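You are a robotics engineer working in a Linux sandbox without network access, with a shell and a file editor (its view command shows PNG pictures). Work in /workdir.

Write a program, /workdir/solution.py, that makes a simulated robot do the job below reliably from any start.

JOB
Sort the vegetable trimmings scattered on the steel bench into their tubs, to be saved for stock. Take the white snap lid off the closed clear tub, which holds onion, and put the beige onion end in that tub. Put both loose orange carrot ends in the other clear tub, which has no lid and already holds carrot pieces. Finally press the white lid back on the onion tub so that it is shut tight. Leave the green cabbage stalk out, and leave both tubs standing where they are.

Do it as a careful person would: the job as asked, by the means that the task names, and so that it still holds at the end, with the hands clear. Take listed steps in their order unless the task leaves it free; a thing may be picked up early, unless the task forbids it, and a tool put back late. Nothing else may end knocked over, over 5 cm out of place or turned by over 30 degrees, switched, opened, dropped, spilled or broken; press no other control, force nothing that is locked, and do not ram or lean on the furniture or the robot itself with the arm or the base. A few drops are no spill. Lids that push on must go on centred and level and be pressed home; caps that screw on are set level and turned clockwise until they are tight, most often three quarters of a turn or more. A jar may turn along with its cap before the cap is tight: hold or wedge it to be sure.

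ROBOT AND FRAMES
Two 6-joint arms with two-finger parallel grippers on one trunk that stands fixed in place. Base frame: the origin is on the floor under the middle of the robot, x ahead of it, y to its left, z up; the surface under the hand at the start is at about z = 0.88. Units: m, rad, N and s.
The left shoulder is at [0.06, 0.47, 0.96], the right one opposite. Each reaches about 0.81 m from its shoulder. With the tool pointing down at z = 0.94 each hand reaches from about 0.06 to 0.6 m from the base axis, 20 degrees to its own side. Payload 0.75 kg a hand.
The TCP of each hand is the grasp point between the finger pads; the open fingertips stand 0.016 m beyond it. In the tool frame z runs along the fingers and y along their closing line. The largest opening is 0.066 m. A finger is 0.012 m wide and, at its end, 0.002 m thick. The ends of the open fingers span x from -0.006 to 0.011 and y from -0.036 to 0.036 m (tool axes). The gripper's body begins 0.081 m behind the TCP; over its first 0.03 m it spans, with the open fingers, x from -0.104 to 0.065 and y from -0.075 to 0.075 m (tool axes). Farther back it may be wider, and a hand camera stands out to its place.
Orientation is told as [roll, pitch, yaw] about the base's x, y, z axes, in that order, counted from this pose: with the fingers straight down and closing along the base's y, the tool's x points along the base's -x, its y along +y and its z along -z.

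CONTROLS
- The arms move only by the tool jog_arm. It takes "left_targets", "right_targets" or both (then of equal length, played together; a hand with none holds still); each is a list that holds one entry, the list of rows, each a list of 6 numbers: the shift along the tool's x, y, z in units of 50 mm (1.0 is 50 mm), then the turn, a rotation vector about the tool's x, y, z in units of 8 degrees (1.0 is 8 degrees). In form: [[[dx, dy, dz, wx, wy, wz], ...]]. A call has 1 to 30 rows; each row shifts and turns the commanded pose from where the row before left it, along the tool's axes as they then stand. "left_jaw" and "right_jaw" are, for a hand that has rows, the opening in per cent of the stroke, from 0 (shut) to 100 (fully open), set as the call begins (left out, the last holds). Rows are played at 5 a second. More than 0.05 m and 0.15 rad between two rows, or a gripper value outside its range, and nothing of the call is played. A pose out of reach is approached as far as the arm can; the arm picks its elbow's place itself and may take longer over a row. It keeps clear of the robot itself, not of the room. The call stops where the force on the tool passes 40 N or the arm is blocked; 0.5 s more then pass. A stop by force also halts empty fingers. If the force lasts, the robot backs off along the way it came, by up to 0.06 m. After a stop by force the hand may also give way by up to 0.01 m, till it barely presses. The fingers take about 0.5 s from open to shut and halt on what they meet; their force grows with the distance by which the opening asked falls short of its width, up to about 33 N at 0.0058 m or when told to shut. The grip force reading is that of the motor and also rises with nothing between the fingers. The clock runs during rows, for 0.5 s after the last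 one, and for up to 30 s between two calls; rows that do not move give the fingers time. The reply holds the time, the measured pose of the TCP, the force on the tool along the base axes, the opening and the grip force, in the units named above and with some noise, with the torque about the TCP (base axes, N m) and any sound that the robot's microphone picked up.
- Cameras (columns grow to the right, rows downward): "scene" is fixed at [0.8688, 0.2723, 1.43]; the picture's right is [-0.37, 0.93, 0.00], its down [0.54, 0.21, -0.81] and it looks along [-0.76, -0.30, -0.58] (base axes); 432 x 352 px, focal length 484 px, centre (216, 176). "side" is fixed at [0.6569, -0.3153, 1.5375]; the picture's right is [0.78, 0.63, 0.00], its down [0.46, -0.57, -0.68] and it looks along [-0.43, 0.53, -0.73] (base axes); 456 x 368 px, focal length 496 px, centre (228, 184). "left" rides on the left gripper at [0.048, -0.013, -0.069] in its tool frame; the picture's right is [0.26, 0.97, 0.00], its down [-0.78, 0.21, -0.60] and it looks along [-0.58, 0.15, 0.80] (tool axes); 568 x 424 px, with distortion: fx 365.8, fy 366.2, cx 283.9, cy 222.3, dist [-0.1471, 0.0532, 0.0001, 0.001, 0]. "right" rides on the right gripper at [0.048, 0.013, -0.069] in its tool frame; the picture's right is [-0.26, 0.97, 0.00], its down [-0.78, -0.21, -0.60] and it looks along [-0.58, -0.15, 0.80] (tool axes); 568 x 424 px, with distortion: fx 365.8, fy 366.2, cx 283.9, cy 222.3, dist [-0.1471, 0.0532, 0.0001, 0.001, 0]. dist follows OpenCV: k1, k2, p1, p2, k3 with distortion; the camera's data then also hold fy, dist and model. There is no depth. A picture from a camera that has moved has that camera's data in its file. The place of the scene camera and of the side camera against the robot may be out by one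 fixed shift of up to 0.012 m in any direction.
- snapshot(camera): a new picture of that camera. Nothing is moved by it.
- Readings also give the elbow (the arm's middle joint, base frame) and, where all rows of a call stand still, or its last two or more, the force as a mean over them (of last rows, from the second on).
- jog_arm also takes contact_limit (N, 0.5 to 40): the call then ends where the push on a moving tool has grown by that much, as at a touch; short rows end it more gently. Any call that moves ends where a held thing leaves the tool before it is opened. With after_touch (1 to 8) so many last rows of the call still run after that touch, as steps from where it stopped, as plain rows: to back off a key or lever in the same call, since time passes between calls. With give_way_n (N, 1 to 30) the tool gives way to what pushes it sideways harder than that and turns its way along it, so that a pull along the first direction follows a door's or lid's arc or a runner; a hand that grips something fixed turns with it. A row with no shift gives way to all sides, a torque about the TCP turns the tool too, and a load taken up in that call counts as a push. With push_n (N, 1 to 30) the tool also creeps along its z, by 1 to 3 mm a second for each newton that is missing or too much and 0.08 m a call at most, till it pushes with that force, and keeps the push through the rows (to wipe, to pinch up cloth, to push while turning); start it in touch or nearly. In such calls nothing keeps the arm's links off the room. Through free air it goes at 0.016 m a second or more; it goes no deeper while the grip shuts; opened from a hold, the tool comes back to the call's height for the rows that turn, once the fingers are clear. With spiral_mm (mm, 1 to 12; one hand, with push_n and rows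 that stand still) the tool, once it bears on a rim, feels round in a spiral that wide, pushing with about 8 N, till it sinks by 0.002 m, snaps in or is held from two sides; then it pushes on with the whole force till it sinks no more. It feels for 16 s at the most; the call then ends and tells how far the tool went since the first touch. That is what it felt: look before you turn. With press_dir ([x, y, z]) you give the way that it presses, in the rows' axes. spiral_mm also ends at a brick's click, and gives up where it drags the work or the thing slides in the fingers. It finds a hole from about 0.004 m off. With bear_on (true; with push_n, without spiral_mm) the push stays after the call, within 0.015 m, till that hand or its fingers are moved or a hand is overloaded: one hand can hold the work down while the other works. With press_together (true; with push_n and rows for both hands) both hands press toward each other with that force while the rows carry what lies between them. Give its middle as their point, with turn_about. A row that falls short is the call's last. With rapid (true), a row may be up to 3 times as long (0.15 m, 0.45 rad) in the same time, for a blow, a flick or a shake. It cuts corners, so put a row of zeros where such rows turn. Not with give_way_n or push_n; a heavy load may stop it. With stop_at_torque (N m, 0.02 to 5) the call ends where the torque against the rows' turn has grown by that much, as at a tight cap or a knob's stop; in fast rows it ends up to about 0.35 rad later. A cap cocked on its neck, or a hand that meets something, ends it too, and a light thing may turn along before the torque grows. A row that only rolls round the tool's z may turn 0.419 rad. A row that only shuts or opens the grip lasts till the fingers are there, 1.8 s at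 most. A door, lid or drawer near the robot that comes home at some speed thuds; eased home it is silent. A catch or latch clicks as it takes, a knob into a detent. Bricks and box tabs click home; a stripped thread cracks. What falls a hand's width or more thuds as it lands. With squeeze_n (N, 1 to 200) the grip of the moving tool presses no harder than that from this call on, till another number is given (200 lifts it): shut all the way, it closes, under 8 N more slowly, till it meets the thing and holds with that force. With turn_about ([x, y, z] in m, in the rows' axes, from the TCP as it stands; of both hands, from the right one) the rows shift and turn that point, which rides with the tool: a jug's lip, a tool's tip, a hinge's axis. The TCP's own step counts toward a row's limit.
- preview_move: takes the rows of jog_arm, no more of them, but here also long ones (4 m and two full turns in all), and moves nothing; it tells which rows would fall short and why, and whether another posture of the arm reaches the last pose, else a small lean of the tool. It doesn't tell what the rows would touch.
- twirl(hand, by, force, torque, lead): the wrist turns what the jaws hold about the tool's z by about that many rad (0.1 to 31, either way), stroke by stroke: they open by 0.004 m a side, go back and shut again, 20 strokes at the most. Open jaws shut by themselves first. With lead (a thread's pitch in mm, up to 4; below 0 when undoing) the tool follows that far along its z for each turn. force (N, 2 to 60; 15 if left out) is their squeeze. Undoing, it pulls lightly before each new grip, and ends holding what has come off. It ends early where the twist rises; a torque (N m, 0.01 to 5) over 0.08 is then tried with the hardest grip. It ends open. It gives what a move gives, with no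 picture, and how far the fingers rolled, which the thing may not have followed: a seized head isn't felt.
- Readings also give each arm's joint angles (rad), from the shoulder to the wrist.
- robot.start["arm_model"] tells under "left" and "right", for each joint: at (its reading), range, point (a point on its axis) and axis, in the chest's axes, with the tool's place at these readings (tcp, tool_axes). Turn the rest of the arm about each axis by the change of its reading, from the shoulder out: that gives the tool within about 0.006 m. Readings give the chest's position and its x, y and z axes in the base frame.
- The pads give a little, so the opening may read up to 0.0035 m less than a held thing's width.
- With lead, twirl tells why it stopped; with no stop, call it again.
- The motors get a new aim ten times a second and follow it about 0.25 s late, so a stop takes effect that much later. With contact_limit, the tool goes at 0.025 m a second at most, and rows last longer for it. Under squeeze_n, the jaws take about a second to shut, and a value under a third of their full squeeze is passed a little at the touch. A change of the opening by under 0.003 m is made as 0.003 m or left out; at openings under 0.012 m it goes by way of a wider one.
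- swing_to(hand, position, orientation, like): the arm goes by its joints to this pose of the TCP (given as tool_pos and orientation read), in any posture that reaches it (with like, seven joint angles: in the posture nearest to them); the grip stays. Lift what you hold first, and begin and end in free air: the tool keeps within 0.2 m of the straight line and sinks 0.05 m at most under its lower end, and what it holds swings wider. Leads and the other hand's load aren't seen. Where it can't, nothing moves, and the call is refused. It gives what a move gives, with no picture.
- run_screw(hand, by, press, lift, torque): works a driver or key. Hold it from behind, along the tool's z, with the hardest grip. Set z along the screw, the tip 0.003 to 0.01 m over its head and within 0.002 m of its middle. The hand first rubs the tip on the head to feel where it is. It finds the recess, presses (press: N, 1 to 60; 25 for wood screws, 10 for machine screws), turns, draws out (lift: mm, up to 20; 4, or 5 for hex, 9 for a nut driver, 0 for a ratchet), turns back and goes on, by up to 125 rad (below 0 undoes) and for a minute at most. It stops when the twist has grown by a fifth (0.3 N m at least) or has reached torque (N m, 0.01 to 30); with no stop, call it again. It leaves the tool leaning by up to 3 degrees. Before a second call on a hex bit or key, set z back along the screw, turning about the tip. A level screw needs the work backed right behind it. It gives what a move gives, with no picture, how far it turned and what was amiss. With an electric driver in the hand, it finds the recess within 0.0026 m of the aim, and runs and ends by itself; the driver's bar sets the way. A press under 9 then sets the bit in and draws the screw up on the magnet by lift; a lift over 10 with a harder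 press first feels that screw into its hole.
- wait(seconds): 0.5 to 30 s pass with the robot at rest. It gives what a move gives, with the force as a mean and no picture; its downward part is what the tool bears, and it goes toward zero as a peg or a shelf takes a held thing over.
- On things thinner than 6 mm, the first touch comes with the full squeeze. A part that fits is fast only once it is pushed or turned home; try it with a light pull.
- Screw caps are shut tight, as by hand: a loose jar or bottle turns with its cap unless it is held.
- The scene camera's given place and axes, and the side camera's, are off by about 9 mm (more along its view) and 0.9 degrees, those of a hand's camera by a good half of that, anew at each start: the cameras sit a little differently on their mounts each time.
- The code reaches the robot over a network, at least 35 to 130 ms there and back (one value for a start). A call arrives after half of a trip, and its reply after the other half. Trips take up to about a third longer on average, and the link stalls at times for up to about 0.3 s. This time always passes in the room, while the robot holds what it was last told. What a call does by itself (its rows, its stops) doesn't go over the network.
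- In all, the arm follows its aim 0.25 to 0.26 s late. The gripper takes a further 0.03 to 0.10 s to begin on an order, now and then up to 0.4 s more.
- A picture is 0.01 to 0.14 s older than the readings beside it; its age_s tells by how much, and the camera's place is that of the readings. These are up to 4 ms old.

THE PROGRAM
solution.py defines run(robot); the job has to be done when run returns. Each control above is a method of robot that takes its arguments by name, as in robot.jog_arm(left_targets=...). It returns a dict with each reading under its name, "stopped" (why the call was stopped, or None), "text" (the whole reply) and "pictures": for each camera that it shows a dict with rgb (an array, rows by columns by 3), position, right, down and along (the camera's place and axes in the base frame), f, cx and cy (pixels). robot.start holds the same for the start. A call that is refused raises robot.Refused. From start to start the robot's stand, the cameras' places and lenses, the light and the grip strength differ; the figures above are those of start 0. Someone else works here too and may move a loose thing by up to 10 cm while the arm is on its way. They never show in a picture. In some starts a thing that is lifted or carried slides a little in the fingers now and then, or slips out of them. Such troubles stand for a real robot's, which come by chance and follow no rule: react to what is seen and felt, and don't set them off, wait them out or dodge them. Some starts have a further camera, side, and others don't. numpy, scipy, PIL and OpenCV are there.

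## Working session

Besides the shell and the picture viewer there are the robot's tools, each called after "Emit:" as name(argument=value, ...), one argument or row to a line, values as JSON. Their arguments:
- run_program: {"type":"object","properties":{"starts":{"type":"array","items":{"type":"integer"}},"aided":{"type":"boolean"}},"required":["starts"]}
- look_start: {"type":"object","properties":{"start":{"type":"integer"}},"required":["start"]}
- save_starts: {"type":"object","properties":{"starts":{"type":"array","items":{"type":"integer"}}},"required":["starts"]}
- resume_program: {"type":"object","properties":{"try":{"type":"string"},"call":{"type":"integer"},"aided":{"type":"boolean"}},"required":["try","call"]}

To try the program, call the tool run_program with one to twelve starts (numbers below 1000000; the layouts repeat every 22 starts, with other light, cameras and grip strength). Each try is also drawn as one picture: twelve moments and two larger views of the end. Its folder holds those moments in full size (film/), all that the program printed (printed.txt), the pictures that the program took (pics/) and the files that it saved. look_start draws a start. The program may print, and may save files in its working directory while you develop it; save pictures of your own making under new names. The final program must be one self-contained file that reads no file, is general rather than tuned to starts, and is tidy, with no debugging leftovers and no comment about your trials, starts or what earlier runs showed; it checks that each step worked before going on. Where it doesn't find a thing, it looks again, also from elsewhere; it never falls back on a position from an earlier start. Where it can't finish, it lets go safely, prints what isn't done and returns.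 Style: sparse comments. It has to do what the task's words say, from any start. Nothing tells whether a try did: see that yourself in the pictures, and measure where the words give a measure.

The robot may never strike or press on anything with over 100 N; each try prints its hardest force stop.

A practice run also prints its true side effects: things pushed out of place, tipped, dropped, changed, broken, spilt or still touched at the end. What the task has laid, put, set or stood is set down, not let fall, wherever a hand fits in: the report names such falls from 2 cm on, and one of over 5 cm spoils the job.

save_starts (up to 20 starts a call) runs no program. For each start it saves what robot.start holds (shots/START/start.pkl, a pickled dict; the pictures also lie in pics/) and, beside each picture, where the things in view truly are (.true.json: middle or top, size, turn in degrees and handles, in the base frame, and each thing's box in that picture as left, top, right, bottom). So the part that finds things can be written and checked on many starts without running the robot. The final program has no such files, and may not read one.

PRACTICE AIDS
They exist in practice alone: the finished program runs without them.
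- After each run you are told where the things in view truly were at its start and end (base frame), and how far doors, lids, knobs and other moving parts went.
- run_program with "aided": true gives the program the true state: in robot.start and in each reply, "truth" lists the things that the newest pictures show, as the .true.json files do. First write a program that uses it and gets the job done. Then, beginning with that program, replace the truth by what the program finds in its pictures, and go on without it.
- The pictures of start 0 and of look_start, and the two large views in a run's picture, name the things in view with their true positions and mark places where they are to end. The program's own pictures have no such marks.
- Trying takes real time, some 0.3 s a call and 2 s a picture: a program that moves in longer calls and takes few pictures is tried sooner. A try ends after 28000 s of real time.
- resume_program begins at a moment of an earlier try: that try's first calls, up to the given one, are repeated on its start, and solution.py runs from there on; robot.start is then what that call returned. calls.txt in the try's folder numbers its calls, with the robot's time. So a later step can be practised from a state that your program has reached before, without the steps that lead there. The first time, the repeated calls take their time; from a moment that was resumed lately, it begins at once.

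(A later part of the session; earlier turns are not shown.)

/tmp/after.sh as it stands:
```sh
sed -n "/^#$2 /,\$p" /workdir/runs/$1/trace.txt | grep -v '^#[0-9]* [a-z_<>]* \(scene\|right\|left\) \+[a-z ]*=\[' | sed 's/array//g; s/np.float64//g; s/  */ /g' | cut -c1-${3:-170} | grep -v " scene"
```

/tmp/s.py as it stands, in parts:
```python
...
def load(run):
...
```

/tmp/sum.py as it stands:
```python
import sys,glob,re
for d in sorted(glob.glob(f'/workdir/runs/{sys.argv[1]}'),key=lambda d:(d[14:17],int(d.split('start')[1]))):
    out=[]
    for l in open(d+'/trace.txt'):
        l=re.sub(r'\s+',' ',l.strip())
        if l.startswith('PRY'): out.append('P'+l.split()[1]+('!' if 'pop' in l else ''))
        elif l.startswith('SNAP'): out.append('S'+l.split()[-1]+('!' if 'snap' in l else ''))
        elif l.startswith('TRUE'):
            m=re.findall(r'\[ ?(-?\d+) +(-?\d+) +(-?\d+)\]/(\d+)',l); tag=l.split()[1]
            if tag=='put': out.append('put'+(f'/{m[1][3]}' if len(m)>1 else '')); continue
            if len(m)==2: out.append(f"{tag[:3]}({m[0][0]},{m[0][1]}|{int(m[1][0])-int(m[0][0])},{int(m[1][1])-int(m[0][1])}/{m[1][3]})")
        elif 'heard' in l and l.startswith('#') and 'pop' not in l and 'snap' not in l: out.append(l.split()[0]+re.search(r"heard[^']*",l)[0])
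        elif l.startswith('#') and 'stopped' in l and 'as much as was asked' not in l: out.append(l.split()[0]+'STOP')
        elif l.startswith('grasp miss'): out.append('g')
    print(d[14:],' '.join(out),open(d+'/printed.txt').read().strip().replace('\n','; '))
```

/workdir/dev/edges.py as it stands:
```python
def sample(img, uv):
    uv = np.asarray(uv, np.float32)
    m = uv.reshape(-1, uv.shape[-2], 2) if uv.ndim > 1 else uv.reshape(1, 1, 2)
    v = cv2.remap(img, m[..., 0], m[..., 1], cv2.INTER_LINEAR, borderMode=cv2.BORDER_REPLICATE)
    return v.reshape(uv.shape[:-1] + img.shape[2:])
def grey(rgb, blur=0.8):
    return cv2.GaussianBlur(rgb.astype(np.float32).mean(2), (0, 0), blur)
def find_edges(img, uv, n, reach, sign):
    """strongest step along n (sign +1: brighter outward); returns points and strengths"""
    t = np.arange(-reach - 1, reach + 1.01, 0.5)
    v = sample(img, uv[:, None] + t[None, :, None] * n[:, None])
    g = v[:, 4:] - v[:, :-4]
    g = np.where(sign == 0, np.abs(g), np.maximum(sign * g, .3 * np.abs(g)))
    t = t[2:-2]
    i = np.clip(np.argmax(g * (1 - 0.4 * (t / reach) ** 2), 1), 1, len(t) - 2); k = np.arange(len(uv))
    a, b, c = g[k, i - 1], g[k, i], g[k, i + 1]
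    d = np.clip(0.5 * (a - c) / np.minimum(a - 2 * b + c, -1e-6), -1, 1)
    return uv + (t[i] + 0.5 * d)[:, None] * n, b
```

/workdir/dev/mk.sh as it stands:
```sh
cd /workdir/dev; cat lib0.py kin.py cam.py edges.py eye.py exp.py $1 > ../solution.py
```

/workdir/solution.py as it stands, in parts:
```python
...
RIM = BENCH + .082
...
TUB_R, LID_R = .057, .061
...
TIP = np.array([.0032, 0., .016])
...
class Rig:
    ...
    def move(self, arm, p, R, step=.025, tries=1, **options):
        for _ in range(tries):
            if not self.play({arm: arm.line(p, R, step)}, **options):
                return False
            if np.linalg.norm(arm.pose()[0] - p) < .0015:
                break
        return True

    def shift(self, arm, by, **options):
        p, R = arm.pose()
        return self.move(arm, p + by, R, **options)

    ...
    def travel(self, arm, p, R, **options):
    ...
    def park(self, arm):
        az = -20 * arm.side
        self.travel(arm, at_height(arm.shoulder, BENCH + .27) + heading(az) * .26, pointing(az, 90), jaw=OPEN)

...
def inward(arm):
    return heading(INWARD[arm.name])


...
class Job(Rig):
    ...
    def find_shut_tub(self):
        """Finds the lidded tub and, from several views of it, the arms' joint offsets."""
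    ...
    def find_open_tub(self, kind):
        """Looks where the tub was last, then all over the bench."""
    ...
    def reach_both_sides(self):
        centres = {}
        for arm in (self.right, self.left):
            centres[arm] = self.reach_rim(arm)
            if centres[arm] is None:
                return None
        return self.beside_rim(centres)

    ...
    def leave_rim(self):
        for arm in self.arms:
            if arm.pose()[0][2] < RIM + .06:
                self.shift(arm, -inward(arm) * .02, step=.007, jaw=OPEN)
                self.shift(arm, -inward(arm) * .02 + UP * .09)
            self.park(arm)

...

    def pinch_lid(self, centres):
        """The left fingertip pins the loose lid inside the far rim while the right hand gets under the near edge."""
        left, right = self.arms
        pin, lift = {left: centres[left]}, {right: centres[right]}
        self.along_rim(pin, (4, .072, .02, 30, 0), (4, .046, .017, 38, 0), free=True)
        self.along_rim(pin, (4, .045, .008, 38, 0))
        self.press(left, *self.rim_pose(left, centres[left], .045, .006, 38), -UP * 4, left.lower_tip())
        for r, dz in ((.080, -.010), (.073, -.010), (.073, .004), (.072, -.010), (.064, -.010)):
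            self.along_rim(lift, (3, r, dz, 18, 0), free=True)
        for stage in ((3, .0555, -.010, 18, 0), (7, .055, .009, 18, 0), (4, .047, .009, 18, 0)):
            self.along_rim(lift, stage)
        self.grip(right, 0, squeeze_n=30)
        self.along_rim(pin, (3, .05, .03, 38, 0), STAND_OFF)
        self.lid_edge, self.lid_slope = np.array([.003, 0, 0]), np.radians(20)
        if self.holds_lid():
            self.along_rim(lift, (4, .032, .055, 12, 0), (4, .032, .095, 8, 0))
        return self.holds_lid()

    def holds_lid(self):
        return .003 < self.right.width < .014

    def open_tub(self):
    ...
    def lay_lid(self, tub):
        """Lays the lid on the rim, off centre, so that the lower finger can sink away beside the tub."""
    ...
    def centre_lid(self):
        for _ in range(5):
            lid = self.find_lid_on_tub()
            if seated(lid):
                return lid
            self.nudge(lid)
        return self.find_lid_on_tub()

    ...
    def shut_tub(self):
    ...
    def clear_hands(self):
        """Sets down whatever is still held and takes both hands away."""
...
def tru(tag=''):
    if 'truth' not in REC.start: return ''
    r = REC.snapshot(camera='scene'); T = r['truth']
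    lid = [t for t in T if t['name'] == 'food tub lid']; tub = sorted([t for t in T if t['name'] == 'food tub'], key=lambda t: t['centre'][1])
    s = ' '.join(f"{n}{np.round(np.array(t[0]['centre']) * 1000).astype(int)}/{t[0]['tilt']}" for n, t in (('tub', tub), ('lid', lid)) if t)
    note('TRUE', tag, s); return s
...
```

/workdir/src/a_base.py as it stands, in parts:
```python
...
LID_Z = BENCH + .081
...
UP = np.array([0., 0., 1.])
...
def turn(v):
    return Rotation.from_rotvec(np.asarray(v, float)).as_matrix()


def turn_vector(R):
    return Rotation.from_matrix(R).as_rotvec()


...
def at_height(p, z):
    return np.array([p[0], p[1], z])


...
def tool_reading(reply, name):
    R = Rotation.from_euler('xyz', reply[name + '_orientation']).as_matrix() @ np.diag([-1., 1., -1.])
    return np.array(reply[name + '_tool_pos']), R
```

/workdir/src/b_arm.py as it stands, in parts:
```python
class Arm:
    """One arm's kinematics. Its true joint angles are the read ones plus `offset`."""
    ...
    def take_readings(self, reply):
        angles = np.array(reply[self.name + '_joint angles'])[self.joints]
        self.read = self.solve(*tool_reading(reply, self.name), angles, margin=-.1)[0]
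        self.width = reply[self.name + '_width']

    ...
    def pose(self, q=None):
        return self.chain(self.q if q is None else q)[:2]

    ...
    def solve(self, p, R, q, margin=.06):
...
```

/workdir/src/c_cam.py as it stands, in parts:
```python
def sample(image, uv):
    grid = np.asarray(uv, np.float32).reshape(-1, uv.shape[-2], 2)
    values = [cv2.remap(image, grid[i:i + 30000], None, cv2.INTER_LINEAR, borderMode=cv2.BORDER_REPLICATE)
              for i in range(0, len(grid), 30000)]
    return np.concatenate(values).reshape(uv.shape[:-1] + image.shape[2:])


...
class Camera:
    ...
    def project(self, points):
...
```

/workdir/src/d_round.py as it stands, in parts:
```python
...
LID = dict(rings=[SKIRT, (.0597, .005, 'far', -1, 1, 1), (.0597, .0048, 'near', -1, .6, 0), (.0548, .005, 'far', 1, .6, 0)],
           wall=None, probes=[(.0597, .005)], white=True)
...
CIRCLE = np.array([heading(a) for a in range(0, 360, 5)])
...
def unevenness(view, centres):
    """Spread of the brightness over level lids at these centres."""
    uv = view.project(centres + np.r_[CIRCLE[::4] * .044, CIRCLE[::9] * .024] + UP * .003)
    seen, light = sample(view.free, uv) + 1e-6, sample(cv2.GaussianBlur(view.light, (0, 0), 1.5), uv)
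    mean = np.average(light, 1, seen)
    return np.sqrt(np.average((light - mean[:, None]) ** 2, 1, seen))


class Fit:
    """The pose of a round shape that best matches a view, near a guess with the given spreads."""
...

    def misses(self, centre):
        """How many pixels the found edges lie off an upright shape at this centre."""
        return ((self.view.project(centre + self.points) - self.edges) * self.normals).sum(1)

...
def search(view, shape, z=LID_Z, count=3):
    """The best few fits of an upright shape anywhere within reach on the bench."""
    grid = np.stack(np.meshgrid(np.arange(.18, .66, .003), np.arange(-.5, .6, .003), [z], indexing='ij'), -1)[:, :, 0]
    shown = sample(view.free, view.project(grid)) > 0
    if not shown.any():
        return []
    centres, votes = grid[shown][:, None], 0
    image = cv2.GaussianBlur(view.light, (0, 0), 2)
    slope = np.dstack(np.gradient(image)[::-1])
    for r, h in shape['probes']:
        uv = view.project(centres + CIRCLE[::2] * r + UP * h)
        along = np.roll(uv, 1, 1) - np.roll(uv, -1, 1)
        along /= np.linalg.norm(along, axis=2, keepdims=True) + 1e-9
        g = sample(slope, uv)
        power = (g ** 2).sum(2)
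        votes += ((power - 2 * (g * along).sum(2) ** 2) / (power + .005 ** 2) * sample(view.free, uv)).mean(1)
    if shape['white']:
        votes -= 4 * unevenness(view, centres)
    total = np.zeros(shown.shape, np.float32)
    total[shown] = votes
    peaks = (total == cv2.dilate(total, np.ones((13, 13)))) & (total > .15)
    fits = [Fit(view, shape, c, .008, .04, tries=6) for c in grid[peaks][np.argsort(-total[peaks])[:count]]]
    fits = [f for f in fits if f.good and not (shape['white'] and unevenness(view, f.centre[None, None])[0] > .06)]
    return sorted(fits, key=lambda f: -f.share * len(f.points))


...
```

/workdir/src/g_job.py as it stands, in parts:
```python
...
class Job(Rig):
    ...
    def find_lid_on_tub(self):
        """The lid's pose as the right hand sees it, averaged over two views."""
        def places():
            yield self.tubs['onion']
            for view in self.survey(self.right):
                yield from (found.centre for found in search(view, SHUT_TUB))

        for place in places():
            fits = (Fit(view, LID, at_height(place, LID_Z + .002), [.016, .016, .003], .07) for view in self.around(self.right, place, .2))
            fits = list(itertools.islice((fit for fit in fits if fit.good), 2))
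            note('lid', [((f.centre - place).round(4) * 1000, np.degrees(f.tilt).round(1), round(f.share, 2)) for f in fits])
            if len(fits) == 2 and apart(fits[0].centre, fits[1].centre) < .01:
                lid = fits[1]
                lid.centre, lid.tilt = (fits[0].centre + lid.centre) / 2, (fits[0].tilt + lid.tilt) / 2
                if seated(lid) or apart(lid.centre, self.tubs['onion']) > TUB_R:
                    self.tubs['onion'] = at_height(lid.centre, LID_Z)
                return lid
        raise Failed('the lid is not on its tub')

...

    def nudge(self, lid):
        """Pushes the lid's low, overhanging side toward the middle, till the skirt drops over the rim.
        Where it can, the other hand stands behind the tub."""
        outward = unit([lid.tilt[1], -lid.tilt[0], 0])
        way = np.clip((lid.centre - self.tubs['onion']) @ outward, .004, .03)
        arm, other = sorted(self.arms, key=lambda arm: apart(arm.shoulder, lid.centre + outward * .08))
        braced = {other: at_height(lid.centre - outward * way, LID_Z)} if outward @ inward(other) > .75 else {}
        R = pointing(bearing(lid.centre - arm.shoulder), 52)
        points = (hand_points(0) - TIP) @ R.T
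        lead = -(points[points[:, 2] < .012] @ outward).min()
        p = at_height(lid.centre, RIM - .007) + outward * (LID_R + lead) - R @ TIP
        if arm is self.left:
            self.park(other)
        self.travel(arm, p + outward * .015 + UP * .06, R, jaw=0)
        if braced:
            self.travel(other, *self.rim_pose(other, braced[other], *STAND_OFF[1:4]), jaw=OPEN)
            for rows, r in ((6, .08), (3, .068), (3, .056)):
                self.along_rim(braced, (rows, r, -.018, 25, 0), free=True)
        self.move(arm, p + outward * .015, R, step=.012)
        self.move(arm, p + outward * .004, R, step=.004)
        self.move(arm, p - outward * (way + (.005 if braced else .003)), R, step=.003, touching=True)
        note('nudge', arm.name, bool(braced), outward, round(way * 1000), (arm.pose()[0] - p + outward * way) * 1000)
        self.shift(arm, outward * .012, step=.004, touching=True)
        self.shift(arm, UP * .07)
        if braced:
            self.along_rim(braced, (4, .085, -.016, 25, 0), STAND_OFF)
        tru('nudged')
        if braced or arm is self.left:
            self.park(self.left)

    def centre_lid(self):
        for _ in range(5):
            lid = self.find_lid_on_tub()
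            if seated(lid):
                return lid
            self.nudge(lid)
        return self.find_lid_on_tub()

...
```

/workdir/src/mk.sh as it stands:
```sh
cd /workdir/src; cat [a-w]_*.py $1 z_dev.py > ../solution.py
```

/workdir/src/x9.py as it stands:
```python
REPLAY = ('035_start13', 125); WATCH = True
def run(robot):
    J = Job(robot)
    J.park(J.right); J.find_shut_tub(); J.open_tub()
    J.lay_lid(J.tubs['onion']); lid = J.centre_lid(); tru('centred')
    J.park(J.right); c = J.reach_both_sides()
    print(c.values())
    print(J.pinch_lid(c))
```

```bash
cd /tmp/off && cat > o2.py <<'E'
import sys,pickle,glob,numpy as np
exec(open('/tmp/s.py').read())
for run in sys.argv[1:]:
    L=pickle.load(open(glob.glob(f'/workdir/runs/{run}/log.pkl')[0],'rb')); st=L[0][2]
    arms={n:Arm(st,n) for n in ('left','right')}
    C={n:arms[n].pose(arms[n].read) for n in arms}
    for i,(name,k,r) in enumerate(L[1:],1):
        if name!='jog_arm': continue
        for n,a in arms.items():
            a.take_readings(r)
            if n+'_targets' not in k: continue
            p,R=C[n]
            for row in np.array(k[n+'_targets'][0]): p=p+R@row[:3]*.05; R=R@turn(np.radians(row[3:]*8))
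            C[n]=p,R; pr,Rr=tool_reading(r,n)
            q=a.solve(p,R,a.read,margin=-.1)[0]
            if n=='left' : print(i,n,len(k[n+'_targets'][0]),((pr-p)*1000).round(1),np.degrees(turn_vector(Rr@R.T)).round(1),((a.read-q)*1000).round(0),a.read.round(2),r['stopped'] or '',[l[:150] for l in r['text'].split('\n') if not l.startswith(('t:','left','right','chest'))] or '')
E
python3 o2.py 035_start13
```

```text
2 left 9 [ 0.6 -3.6 -8.1] [0.9 0.8 0.2] [ 3. 22. -4.  1.  4.  7.] [ 1.   -0.    1.45 -0.02  1.33  0.06]  
4 left 4 [-0.9  4.6  2.2] [0.1 0.2 0.3] [ -3. -13.  10.   0.   6.   2.] [ 1.    0.21  1.28 -0.    1.21  0.02]  
6 left 8 [-1.   1.8  2.9] [-0.7  0.4  0.3] [ -4. -11.   8.  11.  -3.   3.] [ 1.02  0.25  1.22 -0.14  1.26 -0.9 ]  
8 left 18 [  1.5  -3.2 -12.6] [ 1.4  0.6 -0.2] [ 3. 26. -3. -5.  2. -1.] [0.97 0.22 1.29 0.09 1.12 1.21]  
10 left 11 [ 3.6  0.1 -3.6] [-1.   0.4  0. ] [-20.   8.   5.  20. -12. -14.] [ 0.33 -0.3   1.58  0.01  1.86 -0.02]  
25 left 11 [0.5 1.8 6.6] [-0.4 -0.5 -0.3] [-7. -8. -7.  2. 12. -7.] [0.68 0.06 1.72 0.89 0.76 0.35]  
27 left 3 [-1.2  0.2  5.2] [-0.5 -0.6 -0.1] [  0. -10.   1.   5.   2.  -6.] [ 0.61  0.06  1.98  1.51  0.68 -0.31]  
29 left 3 [0.5 0.7 7.1] [-0.2 -0.4  0.2] [ -1. -14.  -4. -10.  -5.  14.] [ 0.63  0.17  2.02  1.85  0.74 -0.65]  
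31 left 2 [0.3 1.2 7.2] [-0.4 -0.3  0.2] [ -2. -16.   1.  -3.  -2.   8.] [ 0.65  0.26  2.02  1.98  0.77 -0.8 ]  
32 left 4 [-2.2  1.6  4. ] [-0.3  0.4  0. ] [ -1. -14.   8.  -4.   2.  13.] [ 0.65  0.27  2.02  1.98  0.78 -0.8 ]  
35 left 3 [-0.7 -0.8  7. ] [-0.4 -0.2  0.1] [  3. -14.  -1.   0.  -5.   9.] [ 0.63  0.31  2.05  2.13  0.89 -0.96]  
36 left 3 [-1.9  1.9  3.6] [-0.2 -0.2  0.1] [ -0. -14.  11.   2.  -0.  -2.] [ 0.66  0.32  2.04  2.13  0.88 -0.96]  
37 left 3 [-1.7  1.3  2.9] [-0.2 -0.   0.1] [  1. -12.   9.   4.  -1.  -0.] [ 0.67  0.34  2.01  2.14  0.87 -0.95]  
38 left 4 [ -2.2  -0.8 -17.5] [ 1.   1.8 -0.1] [ 4. 30.  9.  8.  4. -3.] [ 0.67  0.32  2.01  2.12  0.86 -0.91]  
39 left 3 [  8.6   9.5 -18.5] [1.6 1.8 1.5] [-24.  23.  15.  -3.  -5.   3.] [ 0.67  0.32  1.99  2.12  0.85 -0.91]  
40 left 12 [-0.7 -1.3  7.3] [-0.  -0.3 -0.3] [  2. -14.  -8. -17.  -9.  20.] [ 0.67  0.34  2.    2.12  0.86 -0.93]  
41 left 4 [  0.7  -2.  -11. ] [ 0.1  1.2 -0.2] [ 1. 30. -3. 13. 12. -7.] [ 0.65  0.28  2.02  1.99  0.79 -0.82]  
44 left 3 [ 1.4 -0.7  6.6] [-0.3 -0.4  0.3] [  2. -12.  -5.   2.  -9.   6.] [ 0.65  0.32  2.05  2.13  0.89 -0.96]  
45 left 3 [-2.6  2.   3.1] [-0.5 -0.1  0.2] [  1. -13.  16.  13.   6. -10.] [ 0.66  0.33  2.03  2.15  0.87 -0.96]  
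46 left 3 [-1.4  2.5  4. ] [-0.4  0.   0.3] [ -1. -15.  13.   9.   1.  -2.] [ 0.67  0.34  2.    2.14  0.86 -0.94]  
47 left 4 [ -0.1   1.  -18.5] [1.4 2.  0.3] [-0. 27. 11.  3. -3.  3.] [ 0.67  0.31  1.99  2.11  0.84 -0.9 ]  
48 left 3 [10.2  9.3  2.5] [ 0.3 -0.2  1.7] [-25. -12.   5.  -3. -10.   2.] [ 0.67  0.32  2.    2.11  0.86 -0.92]  
49 left 12 [-1.6 -1.3  7.8] [-0.5 -0.3 -0.2] [  4. -15.  -2.  -5.  -2.  11.] [ 0.67  0.33  2.01  2.12  0.87 -0.94]  ['heard: pop']
50 left 4 [ -0.2  -2.5 -10.2] [ 0.2  1.2 -0. ] [ 4. 25. -1. 14.  5. -5.] [ 0.66  0.27  2.02  1.99  0.77 -0.8 ]  
54 left 7 [0.  3.4 2.6] [-0.5 -0.1  0.4] [ -5. -13.  16.  19.  -6. -15.] [0.76 0.24 1.7  1.02 0.58 0.21]  
55 left 4 [1.  0.3 8.5] [-0.8 -0.7 -0. ] [ -3. -12.  -4.   5.   2.  -6.] [0.76 0.25 1.71 1.04 0.56 0.17]  
56 left 2 [ 2.4 -0.7 16.2] [-1.6 -1.1  0.4] [ -3. -21.  -9.  11.  -2.  -3.] [0.76 0.25 1.71 1.05 0.57 0.17]  
66 left 7 [  3.   -2.7 -10.4] [0.3 0.9 0. ] [ -1.  24.   1.  14.  -5. -11.] [0.67 0.04 1.74 0.88 0.75 0.35]  
69 left 16 [-0.8  3.4  2. ] [-0.4  0.1  0.2] [ -4. -16.  17.   5.  -7.   0.] [ 1.    0.26  1.23 -0.02  1.27 -0.  ]  
85 left 12 [ 5.8 -1.2 -2.4] [-0.6  0.6  0.1] [-13.  20. -10.  13.  -4.  -7.] [ 0.33 -0.29  1.56  0.01  1.84 -0.04]  
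91 left 11 [-0.6  3.3  6.7] [-0.5 -0.5 -0.3] [ -8. -15.   1.   6.  11. -11.] [0.68 0.05 1.74 0.88 0.74 0.35]  
92 left 6 [2.1 0.8 7.3] [-0.6 -0.6  0.3] [ -4. -12.  -3.   0.  -0.   2.] [ 0.69  0.23  1.96  1.66  0.61 -0.5 ]  
93 left 3 [-1.7  2.1  2.8] [-0.4 -0.3 -0.2] [ -3. -11.  12.  11.   7. -15.] [ 0.7   0.26  1.92  1.67  0.58 -0.48]  
94 left 3 [-0.5  2.   3.3] [-0.2  0.   0.3] [ -2. -11.   7.   0.  -1.   4.] [ 0.72  0.28  1.88  1.65  0.57 -0.44]  
100 left 8 [  0.8   0.3 -15.6] [0.5 1.7 0.3] [ -4.  18.  22.  22.  -6. -14.] [0.67 0.04 1.75 0.91 0.74 0.33]  
102 left 10 [ 1.7 -0.5 -8.6] [-0.7  1.5 -0.2] [-16.  11.  20.  21. -10. -14.] [ 0.33 -0.3   1.58  0.02  1.82 -0.05]  
116 left 10 [-0.3  2.2  7.6] [-0.2 -0.7 -0.1] [ -3. -13.  -6.  -9.   9.   4.] [0.69 0.06 1.72 0.85 0.76 0.36]  
118 left 3 [-2.7 -1.6  7.5] [-0.4 -0.8 -0.5] [  5. -13.  -5.  -7.   2.   3.] [ 0.63  0.06  1.97  1.51  0.67 -0.29]  
120 left 3 [ 0.8 -0.8  7.2] [-0.5 -0.5 -0. ] [ 0. -9. -8. -6. -1.  8.] [ 0.64  0.17  2.02  1.87  0.73 -0.67]  
122 left 2 [-0.7  1.8  2.7] [0.2 0.1 0.3] [ -0. -13.   6.  -5.  -9.  11.] [ 0.66  0.25  2.03  1.98  0.75 -0.79]  
123 left 4 [-1.3  0.9  3.9] [-0.2 -0.   0.3] [  2. -13.   6.   3.  -4.   3.] [ 0.67  0.26  2.02  2.    0.77 -0.82]  
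126 left 7 [-0.6  2.8  2. ] [-0.4 -0.2 -0. ] [ -5. -11.  13.  18.  -0. -21.] [0.76 0.25 1.7  1.05 0.58 0.19]  
127 left 4 [0.5 0.3 7.7] [-1.  -0.1 -0.2] [ -5. -10.  -4.  16.  10. -11.] [0.76 0.26 1.71 1.05 0.57 0.2 ]  
128 left 2 [ 0.8 -1.2 16.1] [-1.9 -0.3  0.3] [ -3. -21.  -7.  23.   5.  -5.] [0.76 0.26 1.71 1.04 0.57 0.19]  
138 left 7 [ 1.7 -4.  -9.2] [ 0.3  1.  -0.2] [  2.  24.  -3.  14.  -1. -10.] [0.68 0.04 1.73 0.88 0.75 0.36]  
```

```bash
cd /workdir/src; python3 - <<'E'
old=open('../runs/035_start13/solution.py').read()
f=old[old.index("    def pinch_lid"):old.index("    def holds_lid")]
f='\n'.join(l[4:] for l in f.split('\n')).replace('def pinch_lid','def old_pinch')
open('x9.py','w').write(f+'''
REPLAY = ('035_start13', 138)
def run(robot):
    J = Job(robot); new = Job.pinch_lid; Job.pinch_lid = old_pinch
    J.park(J.right); J.find_shut_tub(); J.open_tub()
    J.lay_lid(J.tubs['onion']); lid = J.centre_lid(); tru('centred')
    J.park(J.right); c = J.reach_both_sides()
    print(J.pinch_lid(c)); Job.pinch_lid = new
    J.leave_rim(); tru('left'); J.centre_lid(); tru('centred'); J.park(J.right)
    c = J.reach_both_sides(); print(J.pinch_lid(c))
    J.shift(J.right, -inward(J.right) * .2, step=.015); J.find_open_tub('onion')
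    J.shut_tub(); tru('end'); J.clear_hands()
''')
E
sh mk.sh x9.py
```

```text
(no output)
```

Emit:
resume_program(
  try="035_start13",
  call=138,
  aided=true,
)

```text
start 13: the program crashed; ended at 435 s after 88 calls; force stops 0; side effects: none; picture: runs/038_start13/film.png
truly, at the start (base frame, m): food tub middle [0.4, -0.02, 0.921], turned 90.0 degrees; onion end middle [0.299, 0.059, 0.89], turned 90.0 degrees; carrot end middle [0.302, 0.153, 0.889], turned 91.0 degrees; food tub middle [0.4, 0.24, 0.921], turned 90.0 degrees; carrot end middle [0.405, 0.11, 0.888], turned 91.0 degrees; food tub lid middle [0.4, -0.02, 0.961], turned 90.0 degrees; ramekin middle [0.36, -0.16, 0.9], turned 90.0 degrees; peeled onion half middle [0.374, -0.02, 0.895], turned 90.0 degrees; peeled onion half middle [0.413, 0.002, 0.895], turned 90.0 degrees; old carrot piece middle [0.387, 0.238, 0.892], turned 101.0 degrees; old carrot piece middle [0.419, 0.246, 0.893], turned 101.0 degrees; cabbage stalk middle [0.321, 0.36, 0.89], turned 90.0 degrees; fork middle [0.577, 0.205, 0.885], turned 178.0 degrees; table spoon middle [0.573, 0.25, 0.885], turned -179.0 degrees; fork middle [0.587, 0.295, 0.885], turned -177.0 degrees; table spoon middle [0.571, 0.34, 0.885], turned -177.0 degrees
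truly, at the end (base frame, m): food tub middle [0.398, -0.023, 0.921], turned 87.0 degrees; onion end middle [0.299, 0.059, 0.89], turned 90.0 degrees; carrot end middle [0.302, 0.153, 0.889], turned 91.0 degrees; food tub middle [0.4, 0.24, 0.921], turned 90.0 degrees; carrot end middle [0.405, 0.111, 0.888], turned 91.0 degrees; peeled onion half middle [0.409, -0.045, 0.895], turned 87.0 degrees; ramekin middle [0.36, -0.16, 0.9], turned 90.0 degrees; peeled onion half middle [0.374, -0.022, 0.895], turned 94.0 degrees; peeled onion half middle [0.41, -0.004, 0.895], turned 82.0 degrees; food tub lid middle [0.359, 0.036, 0.937], turned 46.0 degrees; old carrot piece middle [0.387, 0.238, 0.892], turned 101.0 degrees; old carrot piece middle [0.419, 0.246, 0.893], turned 101.0 degrees; dinner plate middle [0.6, -0.26, 0.892], turned 90.0 degrees; fork middle [0.577, 0.205, 0.885], turned 178.0 degrees; table spoon middle [0.573, 0.25, 0.885], turned -179.0 degrees; water glass middle [0.675, 0.122, 0.938], turned 90.0 degrees
False
Traceback (most recent call last):
  File "solution.py", line 1231, in run
    try: _run(REC)
         ~~~~^^^^^
  File "solution.py", line 1180, in run
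    c = J.reach_both_sides(); print(J.pinch_lid(c))
                                    ~~~~~~~~~~~^^^
  File "solution.py", line 857, in pinch_lid
    pin, lift = {left: centres[left]}, {right: centres[right]}
                       ~~~~~~~^^^^^^
TypeError: 'NoneType' object is not subscriptable
```

```bash
cd /workdir; python3 /tmp/sum.py '038*'; python3 /tmp/tr.py 038_start13 138 | grep -v "rim \| pic $" | head -70
```

```text
#143 scene pic scene tub[.397,-.031,.921]/0
    TRUE left tub[397 -31 921]/0
#145 right pic right tub[.397,-.031,.921]/0 tub lid[.39,.009,.963]/9
    lid [(([-6.3,31.3,1.9]),([-9.1,-1.2]),(0.98)),(([-5.9,32.3,1.8]),([-9.1,-1.3]),(0.93))]
    nudge left True [-0.1368 0.9906 0. ] 30 [3.3954 -3.7194 1.1567]
#160 scene pic scene tub[.398,-.023,.921]/0 carrot end[.405,.111,.888]/24 tub lid[.367,.038,.938]/67
    TRUE nudged tub[398 -23 921]/0 lid[367 38 938]/67
#163 right pic right tub[.398,-.023,.921]/0
    lid [(([5.2,4.9,-5.4]),([0.3,5.4]),(0.82)),(([6.2,3.3,-5.9]),([-2. ,2.6]),(0.72))]
    nudge right False [0.9785 0.2064 0. ] 6 [-1.9815 -0.6229 0.9222]
    TRUE nudged tub[398 -23 921]/0 lid[367 38 938]/67
    lid [(([7.1,6.1,-10.5]),([-1.6,1.5]),(0.92)),(([8.3,9.6,-9.3]),([-3.1,2.1]),(0.75))]
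    nudge left False [0.6105 0.7921 0. ] 11 [-2.5429 -2.3313 0.2579]
#184 scene pic tub lid[.359,.036,.937]/66
    TRUE nudged tub[398 -23 921]/0 lid[359 36 937]/66
    lid [(([6.4,4.6,-7.3]),([-0.6,4.2]),(0.88)),(([6.3,2.5,-6.2]),([0.3,5.1]),(0.77))]
    nudge right False [0.9997 0.026 0. ] 6 [-1.1711 0.5617 0.4416]
    TRUE nudged tub[398 -23 921]/0 lid[359 36 937]/66
    lid [(([7.1,6.3,-10.3]),([-1.4,1.2]),(0.9)),(([7.8,9.9,-9. ]),([-2.9,2.3]),(0.82))]
    nudge left False [0.6335 0.7737 0. ] 11 [-1.7305 -1.4278 -1.8127]
    TRUE nudged tub[398 -23 921]/0 lid[359 36 937]/66
    lid [(([5.5,4.9,-6.1]),([-0.3,4.7]),(0.82)),(([7.9,10.2,-9.4]),([-3.3,1.9]),(0.79))]
    TRUE centred tub[398 -23 921]/0 lid[359 36 937]/66
    side [2.6 7.6 -8.1] [-4.2 0.9] 0.66 74
    side [-1.9 2.6 -4.9] [-0.8 -1.1] 0.64 63
    side [-0.7 2.2 0.3] [-1. -0.6] 0.67 59
#226 left pic left tub[.398,-.023,.921]/0
    side [-17.9 -32.4 16.4] [2.8 0.3] 0.27 20
```

```bash
cd /workdir/src; python3 - <<'E'
s=open('x9.py').read()
s=s[:s.index("    J.leave_rim()")]+"    J.leave_rim(); tru('left'); J.nudge(J.find_lid_on_tub())\n"
s=s.replace("138)","138); WATCH = True")
open('x10.py','w').write(s)
E
sh mk.sh x10.py; grep -h "TRUE out" ../runs/03[45]*/trace.txt | sed 's/  */ /g' | head -40 | cut -c10- | paste - - -
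```

```text
 tub[445 -25 921]/0 lid[448 -46 965]/7	 tub[445 -22 921]/0 lid[446 -43 965]/7	 tub[445 -19 921]/0 lid[445 -37 965]/7
 tub[444 -26 921]/0 lid[445 -48 965]/7	 tub[442 -29 921]/0 lid[444 -49 965]/7	 tub[443 -35 921]/0 lid[446 -56 965]/7
 tub[451 -32 921]/0 lid[454 -57 965]/8	 tub[451 -36 921]/0 lid[456 -56 965]/7	 tub[453 -41 921]/0 lid[457 -67 965]/8
 tub[453 -46 921]/0 lid[454 -72 965]/7	 tub[455 -50 921]/0 lid[458 -71 965]/7	 tub[457 -48 921]/0 lid[459 -65 965]/6
 tub[398 -25 921]/0 lid[405 -52 964]/8	 tub[400 -28 921]/0 lid[402 -54 965]/7	 tub[398 -28 921]/0 lid[400 -45 965]/6
 tub[398 -30 921]/0 lid[405 -58 964]/8	 tub[398 -32 921]/0 lid[400 -52 965]/7	 tub[398 -36 921]/0 lid[402 -63 965]/8
 tub[404 27 921]/0 lid[408 2 965]/8	 tub[406 12 921]/0 lid[408 -4 965]/6	 tub[402 21 921]/0 lid[409 3 965]/7
 tub[402 18 921]/0 lid[406 -5 965]/7	 tub[402 15 921]/0 lid[406 -5 965]/7	 tub[405 4 921]/0 lid[411 -9 966]/6
 tub[447 -25 921]/0 lid[449 -46 965]/7	 tub[445 -29 921]/0 lid[447 -51 965]/7	 tub[445 -32 921]/0 lid[448 -49 965]/6
 tub[446 -33 921]/0 lid[448 -52 965]/7	 tub[396 -24 921]/0 lid[399 -47 965]/7	 tub[401 29 921]/0 lid[403 10 965]/7
 tub[403 26 921]/0 lid[405 3 965]/7	 tub[403 22 921]/0 lid[407 1 965]/7	 tub[402 15 921]/0 lid[405 -7 965]/7
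```

Emit:
resume_program(
  try="035_start13",
  call=138,
  aided=true,
)

```text
start 13: the program ran to its end; ended at 319 s after 42 calls; force stops 0; side effects: none; picture: runs/039_start13/film.png
truly, at the start (base frame, m): food tub middle [0.4, -0.02, 0.921], turned 90.0 degrees; onion end middle [0.299, 0.059, 0.89], turned 90.0 degrees; carrot end middle [0.302, 0.153, 0.889], turned 91.0 degrees; food tub middle [0.4, 0.24, 0.921], turned 90.0 degrees; carrot end middle [0.405, 0.11, 0.888], turned 91.0 degrees; food tub lid middle [0.4, -0.02, 0.961], turned 90.0 degrees; ramekin middle [0.36, -0.16, 0.9], turned 90.0 degrees; peeled onion half middle [0.374, -0.02, 0.895], turned 90.0 degrees; peeled onion half middle [0.413, 0.002, 0.895], turned 90.0 degrees; old carrot piece middle [0.387, 0.238, 0.892], turned 101.0 degrees; old carrot piece middle [0.419, 0.246, 0.893], turned 101.0 degrees; cabbage stalk middle [0.321, 0.36, 0.89], turned 90.0 degrees; fork middle [0.577, 0.205, 0.885], turned 178.0 degrees; table spoon middle [0.573, 0.25, 0.885], turned -179.0 degrees; fork middle [0.587, 0.295, 0.885], turned -177.0 degrees; table spoon middle [0.571, 0.34, 0.885], turned -177.0 degrees
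truly, at the end (base frame, m): food tub middle [0.397, -0.023, 0.921], turned 87.0 degrees; onion end middle [0.299, 0.059, 0.89], turned 90.0 degrees; carrot end middle [0.302, 0.153, 0.889], turned 91.0 degrees; food tub middle [0.4, 0.24, 0.921], turned 90.0 degrees; carrot end middle [0.405, 0.111, 0.888], turned 91.0 degrees; ramekin middle [0.36, -0.16, 0.9], turned 90.0 degrees; peeled onion half middle [0.409, -0.045, 0.895], turned 87.0 degrees; peeled onion half middle [0.373, -0.022, 0.895], turned 95.0 degrees; food tub lid middle [0.376, 0.04, 0.938], turned 58.0 degrees; peeled onion half middle [0.41, -0.004, 0.895], turned 83.0 degrees; cabbage stalk middle [0.321, 0.36, 0.89], turned 90.0 degrees; dinner plate middle [0.6, -0.26, 0.892], turned 90.0 degrees; old carrot piece middle [0.387, 0.238, 0.892], turned 101.0 degrees; old carrot piece middle [0.419, 0.246, 0.893], turned 101.0 degrees; sponge middle [0.54, 0.44, 0.896]; table spoon middle [0.571, 0.34, 0.885], turned -177.0 degrees
False
```

```bash
cd /workdir; sh /tmp/after.sh 039_start13 138
```

```text
#138 along_rim<old_pinch<run<run left n=7 p=[0.3787, 0.0805, 1.0877] F=[12.5, -10.9, 1.2] w=0.066 t=241.9 
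 rim (4, 0.11, 0.085, 35, 0) [([109.4, -2.1, 87.9])]
#139 travel<park<leave_rim<run left n=10 p=[0.3065, 0.3847, 1.1533] F=[3.2, -0.2, -7.5] w=0.066 t=274.6 
 TRUE auto tub[397 -31 921]/0 lid[390 9 963]/9
#141 move<shift<leave_rim<run right n=3 p=[0.4133, -0.0929, 1.0066] F=[15.1, 9.0, -4.3] w=0.066 t=276.0 
 TRUE auto tub[397 -31 921]/0 lid[390 9 963]/9
#143 move<shift<leave_rim<run right n=4 p=[0.4156, -0.1149, 1.0979] F=[0.5, 2.0, -7.8] w=0.066 t=277.6 
 TRUE auto tub[397 -31 921]/0 lid[390 9 963]/9
#145 travel<park<leave_rim<run right n=11 p=[0.3095, -0.3809, 1.1554] F=[2.5, 2.1, -7.9] w=0.066 t=280.6 
 TRUE auto tub[397 -31 921]/0 lid[390 9 963]/9
 TRUE left tub[397 -31 921]/0 lid[390 9 963]/9
#148 travel<look_at<around<<genexpr> right n=10 p=[0.3565, -0.0642, 1.0638] F=[-10.4, -14.3, -6.0] w=0.066 t=283.5 
 TRUE auto tub[397 -31 921]/0 lid[390 9 963]/9
#151 travel<look_at<around<<genexpr> right n=13 p=[0.339, -0.0824, 1.055] F=[9.0, 13.2, 2.5] w=0.066 t=288.2 
 TRUE auto tub[397 -31 921]/0 lid[390 9 963]/9
 lid [(([-6.5, 30.7, 1.8]), ([-9.2, -1.1]), (0.93)), (([-5.8, 32.5, 1.9]), ([-8.9, -1. ]), (0.94))]
#154 travel<park<nudge<run right n=16 p=[0.3076, -0.3824, 1.1515] F=[1.4, 1.2, -6.9] w=0.066 t=293.3 
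 TRUE auto tub[397 -31 921]/0
#156 travel<nudge<run<run left n=11 p=[0.3732, 0.0886, 1.0239] F=[1.5, -0.3, 5.5] w=0.0 t=296.3 
 TRUE auto tub[397 -31 921]/0 lid[390 9 963]/9
#158 travel<nudge<run<run right n=9 p=[0.4107, -0.1202, 1.0745] F=[-12.7, -7.9, -3.3] w=0.066 t=298.8 
 TRUE auto tub[397 -31 921]/0 lid[390 9 963]/9
#160 along_rim<nudge<run<run right n=6 p=[0.41, -0.0979, 0.9799] F=[1.9, -0.4, 6.2] w=0.066 t=301.0 
 TRUE auto tub[397 -31 921]/0 lid[390 9 963]/9
 rim (6, 0.08, -0.018, 25, 0) [([ 76.9, -0. , -17.8])]
#162 along_rim<nudge<run<run right n=3 p=[0.4091, -0.089, 0.9798] F=[-12.2, -8.1, 1.3] w=0.066 t=302.4 
 TRUE auto tub[397 -31 921]/0 lid[390 9 963]/9
 rim (3, 0.068, -0.018, 25, 0) [([ 68. , -0.8, -17.9])]
#164 along_rim<nudge<run<run right n=3 p=[0.4059, -0.0773, 0.9805] F=[-12.1, -8.4, 0.7] w=0.066 t=303.7 
 TRUE auto tub[396 -23 921]/0 lid[389 17 963]/9
 rim (3, 0.056, -0.018, 25, 0) [([ 56.1, 0.6, -17.3])]
#166 move<nudge<run<run left n=5 p=[0.3733, 0.0919, 0.9743] F=[-0.5, -1.1, 6.8] w=0.0 t=305.5 
 TRUE auto tub[396 -23 921]/0 lid[389 17 963]/9
#168 move<nudge<run<run left n=3 p=[0.3751, 0.0819, 0.9728] F=[-8.1, 11.6, -2.1] w=0.0 t=307.0 
 TRUE auto tub[396 -23 921]/0 lid[389 16 964]/12
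#170 move<nudge<run<run left n=13 p=[0.3824, 0.0451, 0.9742] F=[-9.5, 15.4, -0.7] w=0.0 t=310.4 
 TRUE auto tub[397 -24 921]/0 lid[376 40 937]/65
 nudge left True [-0.1179 0.993 0. ] 30 [ 3.5294 -3.1528 1.2294]
#172 move<shift<nudge<run left n=4 p=[0.38, 0.0587, 0.9724] F=[10.6, -14.4, -1.2] w=0.0 t=311.9 
 TRUE auto tub[397 -23 921]/0 lid[376 40 938]/66
#174 move<shift<nudge<run left n=3 p=[0.3811, 0.059, 1.0438] F=[2.1, -2.5, -8.2] w=0.0 t=313.3 
 TRUE auto tub[397 -23 921]/0 lid[376 40 938]/66
#176 along_rim<nudge<run<run right n=8 p=[0.4131, -0.1227, 1.0869] F=[0.9, 1.1, -6.3] w=0.066 t=315.7 
 TRUE auto tub[397 -23 921]/0 lid[376 40 938]/66
 rim (4, 0.11, 0.085, 35, 0) [([108.7, 0.6, 87.7])]
 TRUE nudged tub[397 -23 921]/0 lid[376 40 938]/66
#179 travel<park<nudge<run left n=11 p=[0.3061, 0.3824, 1.1504] F=[4.2, -1.9, -4.4] w=0.0659 t=318.9 
 TRUE auto tub[397 -23 921]/0 lid[376 40 938]/66
```

```bash
cd /tmp/off && cat > u.py <<'E'
exec(open('/tmp/s.py').read())
import re
from multiprocessing import Pool
def one(run):
    calls=[int(l.split()[0][1:]) for l in open(f'/workdir/runs/{run}/trace.txt') if l.startswith('#') and 'look<look_at<around' in l.replace('call<','') or (l.startswith('#') and ' right ' in l and ' n=' not in l and 'look_at<around' in l)]
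    arms,V=load(run); out=[]
    for v in V:
        if v.call not in calls or v.arm.name!='right' or v.call<40: continue
        tub=[t for t in v.truth if t['name']=='food tub']; lid=[t for t in v.truth if t['name']=='food tub lid']
        if not tub: continue
        c=np.array(min(tub,key=lambda t:t['centre'][1])['centre']); on=bool(lid) and lid[0]['tilt']<20
        g=np.array(lid[0]['centre']) if on else at_height(c,LID_Z)
        f=Fit(v,LID,g,[.016,.016,.006],.07)
        uv=v.project(f.centre+np.r_[CIRCLE[::4]*.044,CIRCLE[::9]*.024]+UP*.003)
        out.append((run,v.call,on,round(f.share,2),round(float(unevenness(v,f.centre[None,None])[0]),3),round(float(np.median(sample(v.light,uv))),2)))
    return out
with Pool(2) as p:
    for o in p.map(one,['038_start13','035_start17','035_start106','034_start12']):
        print(o[0][0] if o else '', [x[2:] for x in o])
E
head -c 600 /workdir/runs/038_start13/trace.txt; time python3 u.py
```

```text
#1 travel<park<run<run right n=12 p=[0.3045, -0.3862, 1.1567] F=[11.2, 3.7, 10.2] w=0.066 t=3.3  
#2 travel<look_at<survey<find_shut_tub left n=9 p=[0.2959, 0.112, 1.1126] F=[8.4, -14.6, 8.3] w=0.066 t=5.8  
#3 look_at<survey<find_shut_tub<run left tub=[0.4, -0.02, 0.921]/0 onion end=[0.299, 0.059, 0.89]/9 carrot end=[0.302, 0.153, 0.889]/15 tub=[0.4, 0.24, 0.921]/0 carrot end=[0.405, 0.11, 0.888]/24 tub lid=[0.4, -0.02, 0.961]/0
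#4 travel<look_at<around<calibrate_on left n=4 p=[0.3323, 0.044, 1.0835] F=[-8.2, 14.0, -6.1] w=0.066 t=10.3  
#5 look_at<around<calibrate_on<find_shut_tub left tub=[038_start13 [(True, np.float64(1.0), 0.017, 5.35), (True, np.float64(1.0), 0.02, 5.54), (True, np.float64(0.98), 0.016, 5.46), (True, np.float64(1.0), 0.029, 5.54), (True, np.float64(0.98), 0.023, 5.43), (True, np.float64(0.94), 0.019, 5.6), (False, np.float64(0.88), 0.151, 5.31), (False, np.float64(0.79), 0.096, 5.43), (False, np.float64(0.87), 0.106, 5.33), (False, np.float64(0.78), 0.096, 5.47), (False, np.float64(0.9), 0.17, 5.38), (False, np.float64(0.91), 0.095, 5.4), (False, np.float64(0.76), 0.148, 5.07), (False, np.float64(0.92), 0.112, 5.38), (False, np.float64(0.84), 0.094, 5.5), (False, np.float64(0.92), 0.164, 5.34), (False, np.float64(0.79), 0.099, 5.43)]
035_start17 [(True, np.float64(0.97), 0.015, 5.48), (True, np.float64(0.98), 0.021, 5.5), (True, np.float64(1.0), 0.016, 5.57), (True, np.float64(1.0), 0.029, 5.51), (True, np.float64(0.94), 0.016, 5.39), (True, np.float64(1.0), 0.022, 5.47), (True, np.float64(0.98), 0.016, 5.53), (True, np.float64(1.0), 0.028, 5.4), (True, np.float64(0.97), 0.016, 5.44), (True, np.float64(1.0), 0.021, 5.51), (True, np.float64(0.99), 0.015, 5.51), (True, np.float64(1.0), 0.027, 5.5), (True, np.float64(0.94), 0.016, 5.54), (True, np.float64(1.0), 0.029, 5.54), (True, np.float64(0.98), 0.016, 5.41), (True, np.float64(1.0), 0.019, 5.54), (True, np.float64(0.94), 0.016, 5.54), (True, np.float64(1.0), 0.026, 5.57)]
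035_start106 [(True, np.float64(0.94), 0.013, 5.55), (True, np.float64(0.87), 0.023, 5.56), (True, np.float64(0.87), 0.023, 5.52), (True, np.float64(0.91), 0.02, 5.61), (True, np.float64(0.81), 0.019, 5.5), (True, np.float64(0.75), 0.034, 5.51), (True, np.float64(0.93), 0.012, 5.54), (True, np.float64(0.8), 0.023, 5.41), (True, np.float64(0.83), 0.018, 5.47), (True, np.float64(0.74), 0.032, 5.53), (True, np.float64(0.91), 0.012, 5.48), (True, np.float64(0.83), 0.022, 5.44), (True, np.float64(0.88), 0.019, 5.5), (True, np.float64(0.79), 0.033, 5.45), (True, np.float64(0.91), 0.013, 5.5), (True, np.float64(0.81), 0.022, 5.49), (True, np.float64(0.83), 0.018, 5.57), (True, np.float64(0.79), 0.032, 5.52)]
034_start12 [(True, np.float64(0.89), 0.014, 5.55), (True, np.float64(0.88), 0.049, 5.51), (True, np.float64(0.91), 0.017, 5.45), (True, np.float64(0.98), 0.042, 5.48), (True, np.float64(0.93), 0.014, 5.34), (True, np.float64(0.98), 0.032, 5.52), (True, np.float64(0.94), 0.014, 5.39), (True, np.float64(0.98), 0.024, 5.51), (True, np.float64(0.94), 0.015, 5.43), (True, np.float64(0.97), 0.033, 5.47), (True, np.float64(0.93), 0.014, 5.47), (True, np.float64(0.98), 0.022, 5.43), (True, np.float64(0.94), 0.015, 5.4), (True, np.float64(0.96), 0.032, 5.44), (True, np.float64(0.96), 0.014, 5.41), (True, np.float64(0.98), 0.022, 5.49), (True, np.float64(0.92), 0.016, 5.39), (True, np.float64(0.97), 0.031, 5.52), (True, np.float64(0.94), 0.013, 5.35), (True, np.float64(1.0), 0.023, 5.47), (True, np.float64(0.96), 0.016, 5.45), (True, np.float64(0.97), 0.036, 5.57), (True, np.float64(1.0), 0.016, 5.38), (True, np.float64(0.97), 0.03, 5.54), (True, np.float64(0.95), 0.015, 5.36), (True, np.float64(0.96), 0.022, 5.48), (True, np.float64(0.96), 0.018, 5.37), (True, np.float64(1.0), 0.031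, 5.52), (True, np.float64(0.95), 0.014, 5.34), (True, np.float64(0.98), 0.022, 5.41), (True, np.float64(0.97), 0.018, 5.44), (True, np.float64(0.97), 0.031, 5.46)]
real	0m39.895s
user	1m3.020s
sys	0m4.117s
```

```bash
cd /workdir/src; python3 - <<'E'
s=open('d_round.py').read()
s=s.replace("""    def misses(self, centre):
        \"\"\"How many""","""    def is_plain(self):
        \"\"\"True for the even white of a lid, false for the inside of an open tub.\"\"\"
        return unevenness(self.view, self.centre[None, None])[0] < .065

    def misses(self, centre):
        \"\"\"How many""")
s=s.replace("fits = [f for f in fits if f.good and not (shape['white'] and unevenness(view, f.centre[None, None])[0] > .06)]","fits = [f for f in fits if f.good and (not shape['white'] or f.is_plain())]")
open('d_round.py','w').write(s)
s=open('g_job.py').read()
s=s.replace("(fit for fit in fits if fit.good), 2))","(fit for fit in fits if fit.good and fit.is_plain()), 2))")
s=s.replace("p = at_height(lid.centre, RIM - .007) + outward * (LID_R + lead) - R @ TIP","""low = min(RIM - .007, lid.centre[2] - LID_R * np.linalg.norm(lid.tilt) - .003)
        p = at_height(lid.centre, low) + outward * (LID_R + lead) - R @ TIP""")
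s=s.replace("self.travel(arm, p + outward * .015 + UP * .06, R, jaw=0)","self.travel(arm, p + outward * .026 + UP * .06, R, jaw=0)")
s=s.replace("""        self.move(arm, p + outward * .015, R, step=.012)
        self.move(arm, p + outward * .004, R, step=.004)
""","""        self.move(arm, p + outward * .026, R, step=.012)
        self.move(arm, p + outward * .014, R, step=.004)
""")
open('g_job.py','w').write(s)
s=open('x9.py').read()
s=s.replace("    J.leave_rim(); tru('left')","    Job.nudge = nn; J.leave_rim(); tru('left')").replace("Job.pinch_lid = old_pinch","Job.pinch_lid = old_pinch; nn = Job.nudge; Job.nudge = old_nudge")
old=open('../runs/035_start13/solution.py').read()
f=old[old.index("    def nudge"):old.index("    def centre_lid")]
f='\n'.join(l[4:] for l in f.split('\n')).replace('def nudge','def old_nudge')
open('x9.py','w').write(f+s)
E
sh mk.sh x9.py
```

```text
(no output)
```

Emit:
resume_program(
  try="035_start13",
  call=138,
  aided=true,
)

```text
start 13: the program ran to its end; ended at 463 s after 110 calls; force stops 0; side effects: none; picture: runs/040_start13/film.png
truly, at the start (base frame, m): food tub middle [0.4, -0.02, 0.921], turned 90.0 degrees; onion end middle [0.299, 0.059, 0.89], turned 90.0 degrees; carrot end middle [0.302, 0.153, 0.889], turned 91.0 degrees; food tub middle [0.4, 0.24, 0.921], turned 90.0 degrees; carrot end middle [0.405, 0.11, 0.888], turned 91.0 degrees; food tub lid middle [0.4, -0.02, 0.961], turned 90.0 degrees; ramekin middle [0.36, -0.16, 0.9], turned 90.0 degrees; peeled onion half middle [0.374, -0.02, 0.895], turned 90.0 degrees; peeled onion half middle [0.413, 0.002, 0.895], turned 90.0 degrees; old carrot piece middle [0.387, 0.238, 0.892], turned 101.0 degrees; old carrot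 piece middle [0.419, 0.246, 0.893], turned 101.0 degrees; cabbage stalk middle [0.321, 0.36, 0.89], turned 90.0 degrees; fork middle [0.577, 0.205, 0.885], turned 178.0 degrees; table spoon middle [0.573, 0.25, 0.885], turned -179.0 degrees; fork middle [0.587, 0.295, 0.885], turned -177.0 degrees; table spoon middle [0.571, 0.34, 0.885], turned -177.0 degrees
truly, at the end (base frame, m): food tub middle [0.396, -0.024, 0.921], turned 88.0 degrees; onion end middle [0.299, 0.059, 0.89], turned 90.0 degrees; carrot end middle [0.302, 0.153, 0.889], turned 91.0 degrees; food tub middle [0.4, 0.24, 0.921], turned 90.0 degrees; carrot end middle [0.405, 0.11, 0.888], turned 91.0 degrees; cabbage stalk middle [0.321, 0.36, 0.89], turned 90.0 degrees; old carrot piece middle [0.387, 0.238, 0.892], turned 101.0 degrees; old carrot piece middle [0.419, 0.246, 0.893], turned 101.0 degrees; ramekin middle [0.36, -0.16, 0.9], turned 90.0 degrees; sponge middle [0.54, 0.44, 0.896]; table spoon middle [0.571, 0.34, 0.885], turned -177.0 degrees; table spoon middle [0.573, 0.25, 0.885], turned -179.0 degrees; fork middle [0.587, 0.295, 0.885], turned -177.0 degrees; fork middle [0.577, 0.205, 0.885], turned 178.0 degrees; dinner plate middle [0.6, -0.26, 0.892], turned 90.0 degrees; food tub lid middle [0.396, -0.024, 0.961], turned 91.0 degrees
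False
True
```

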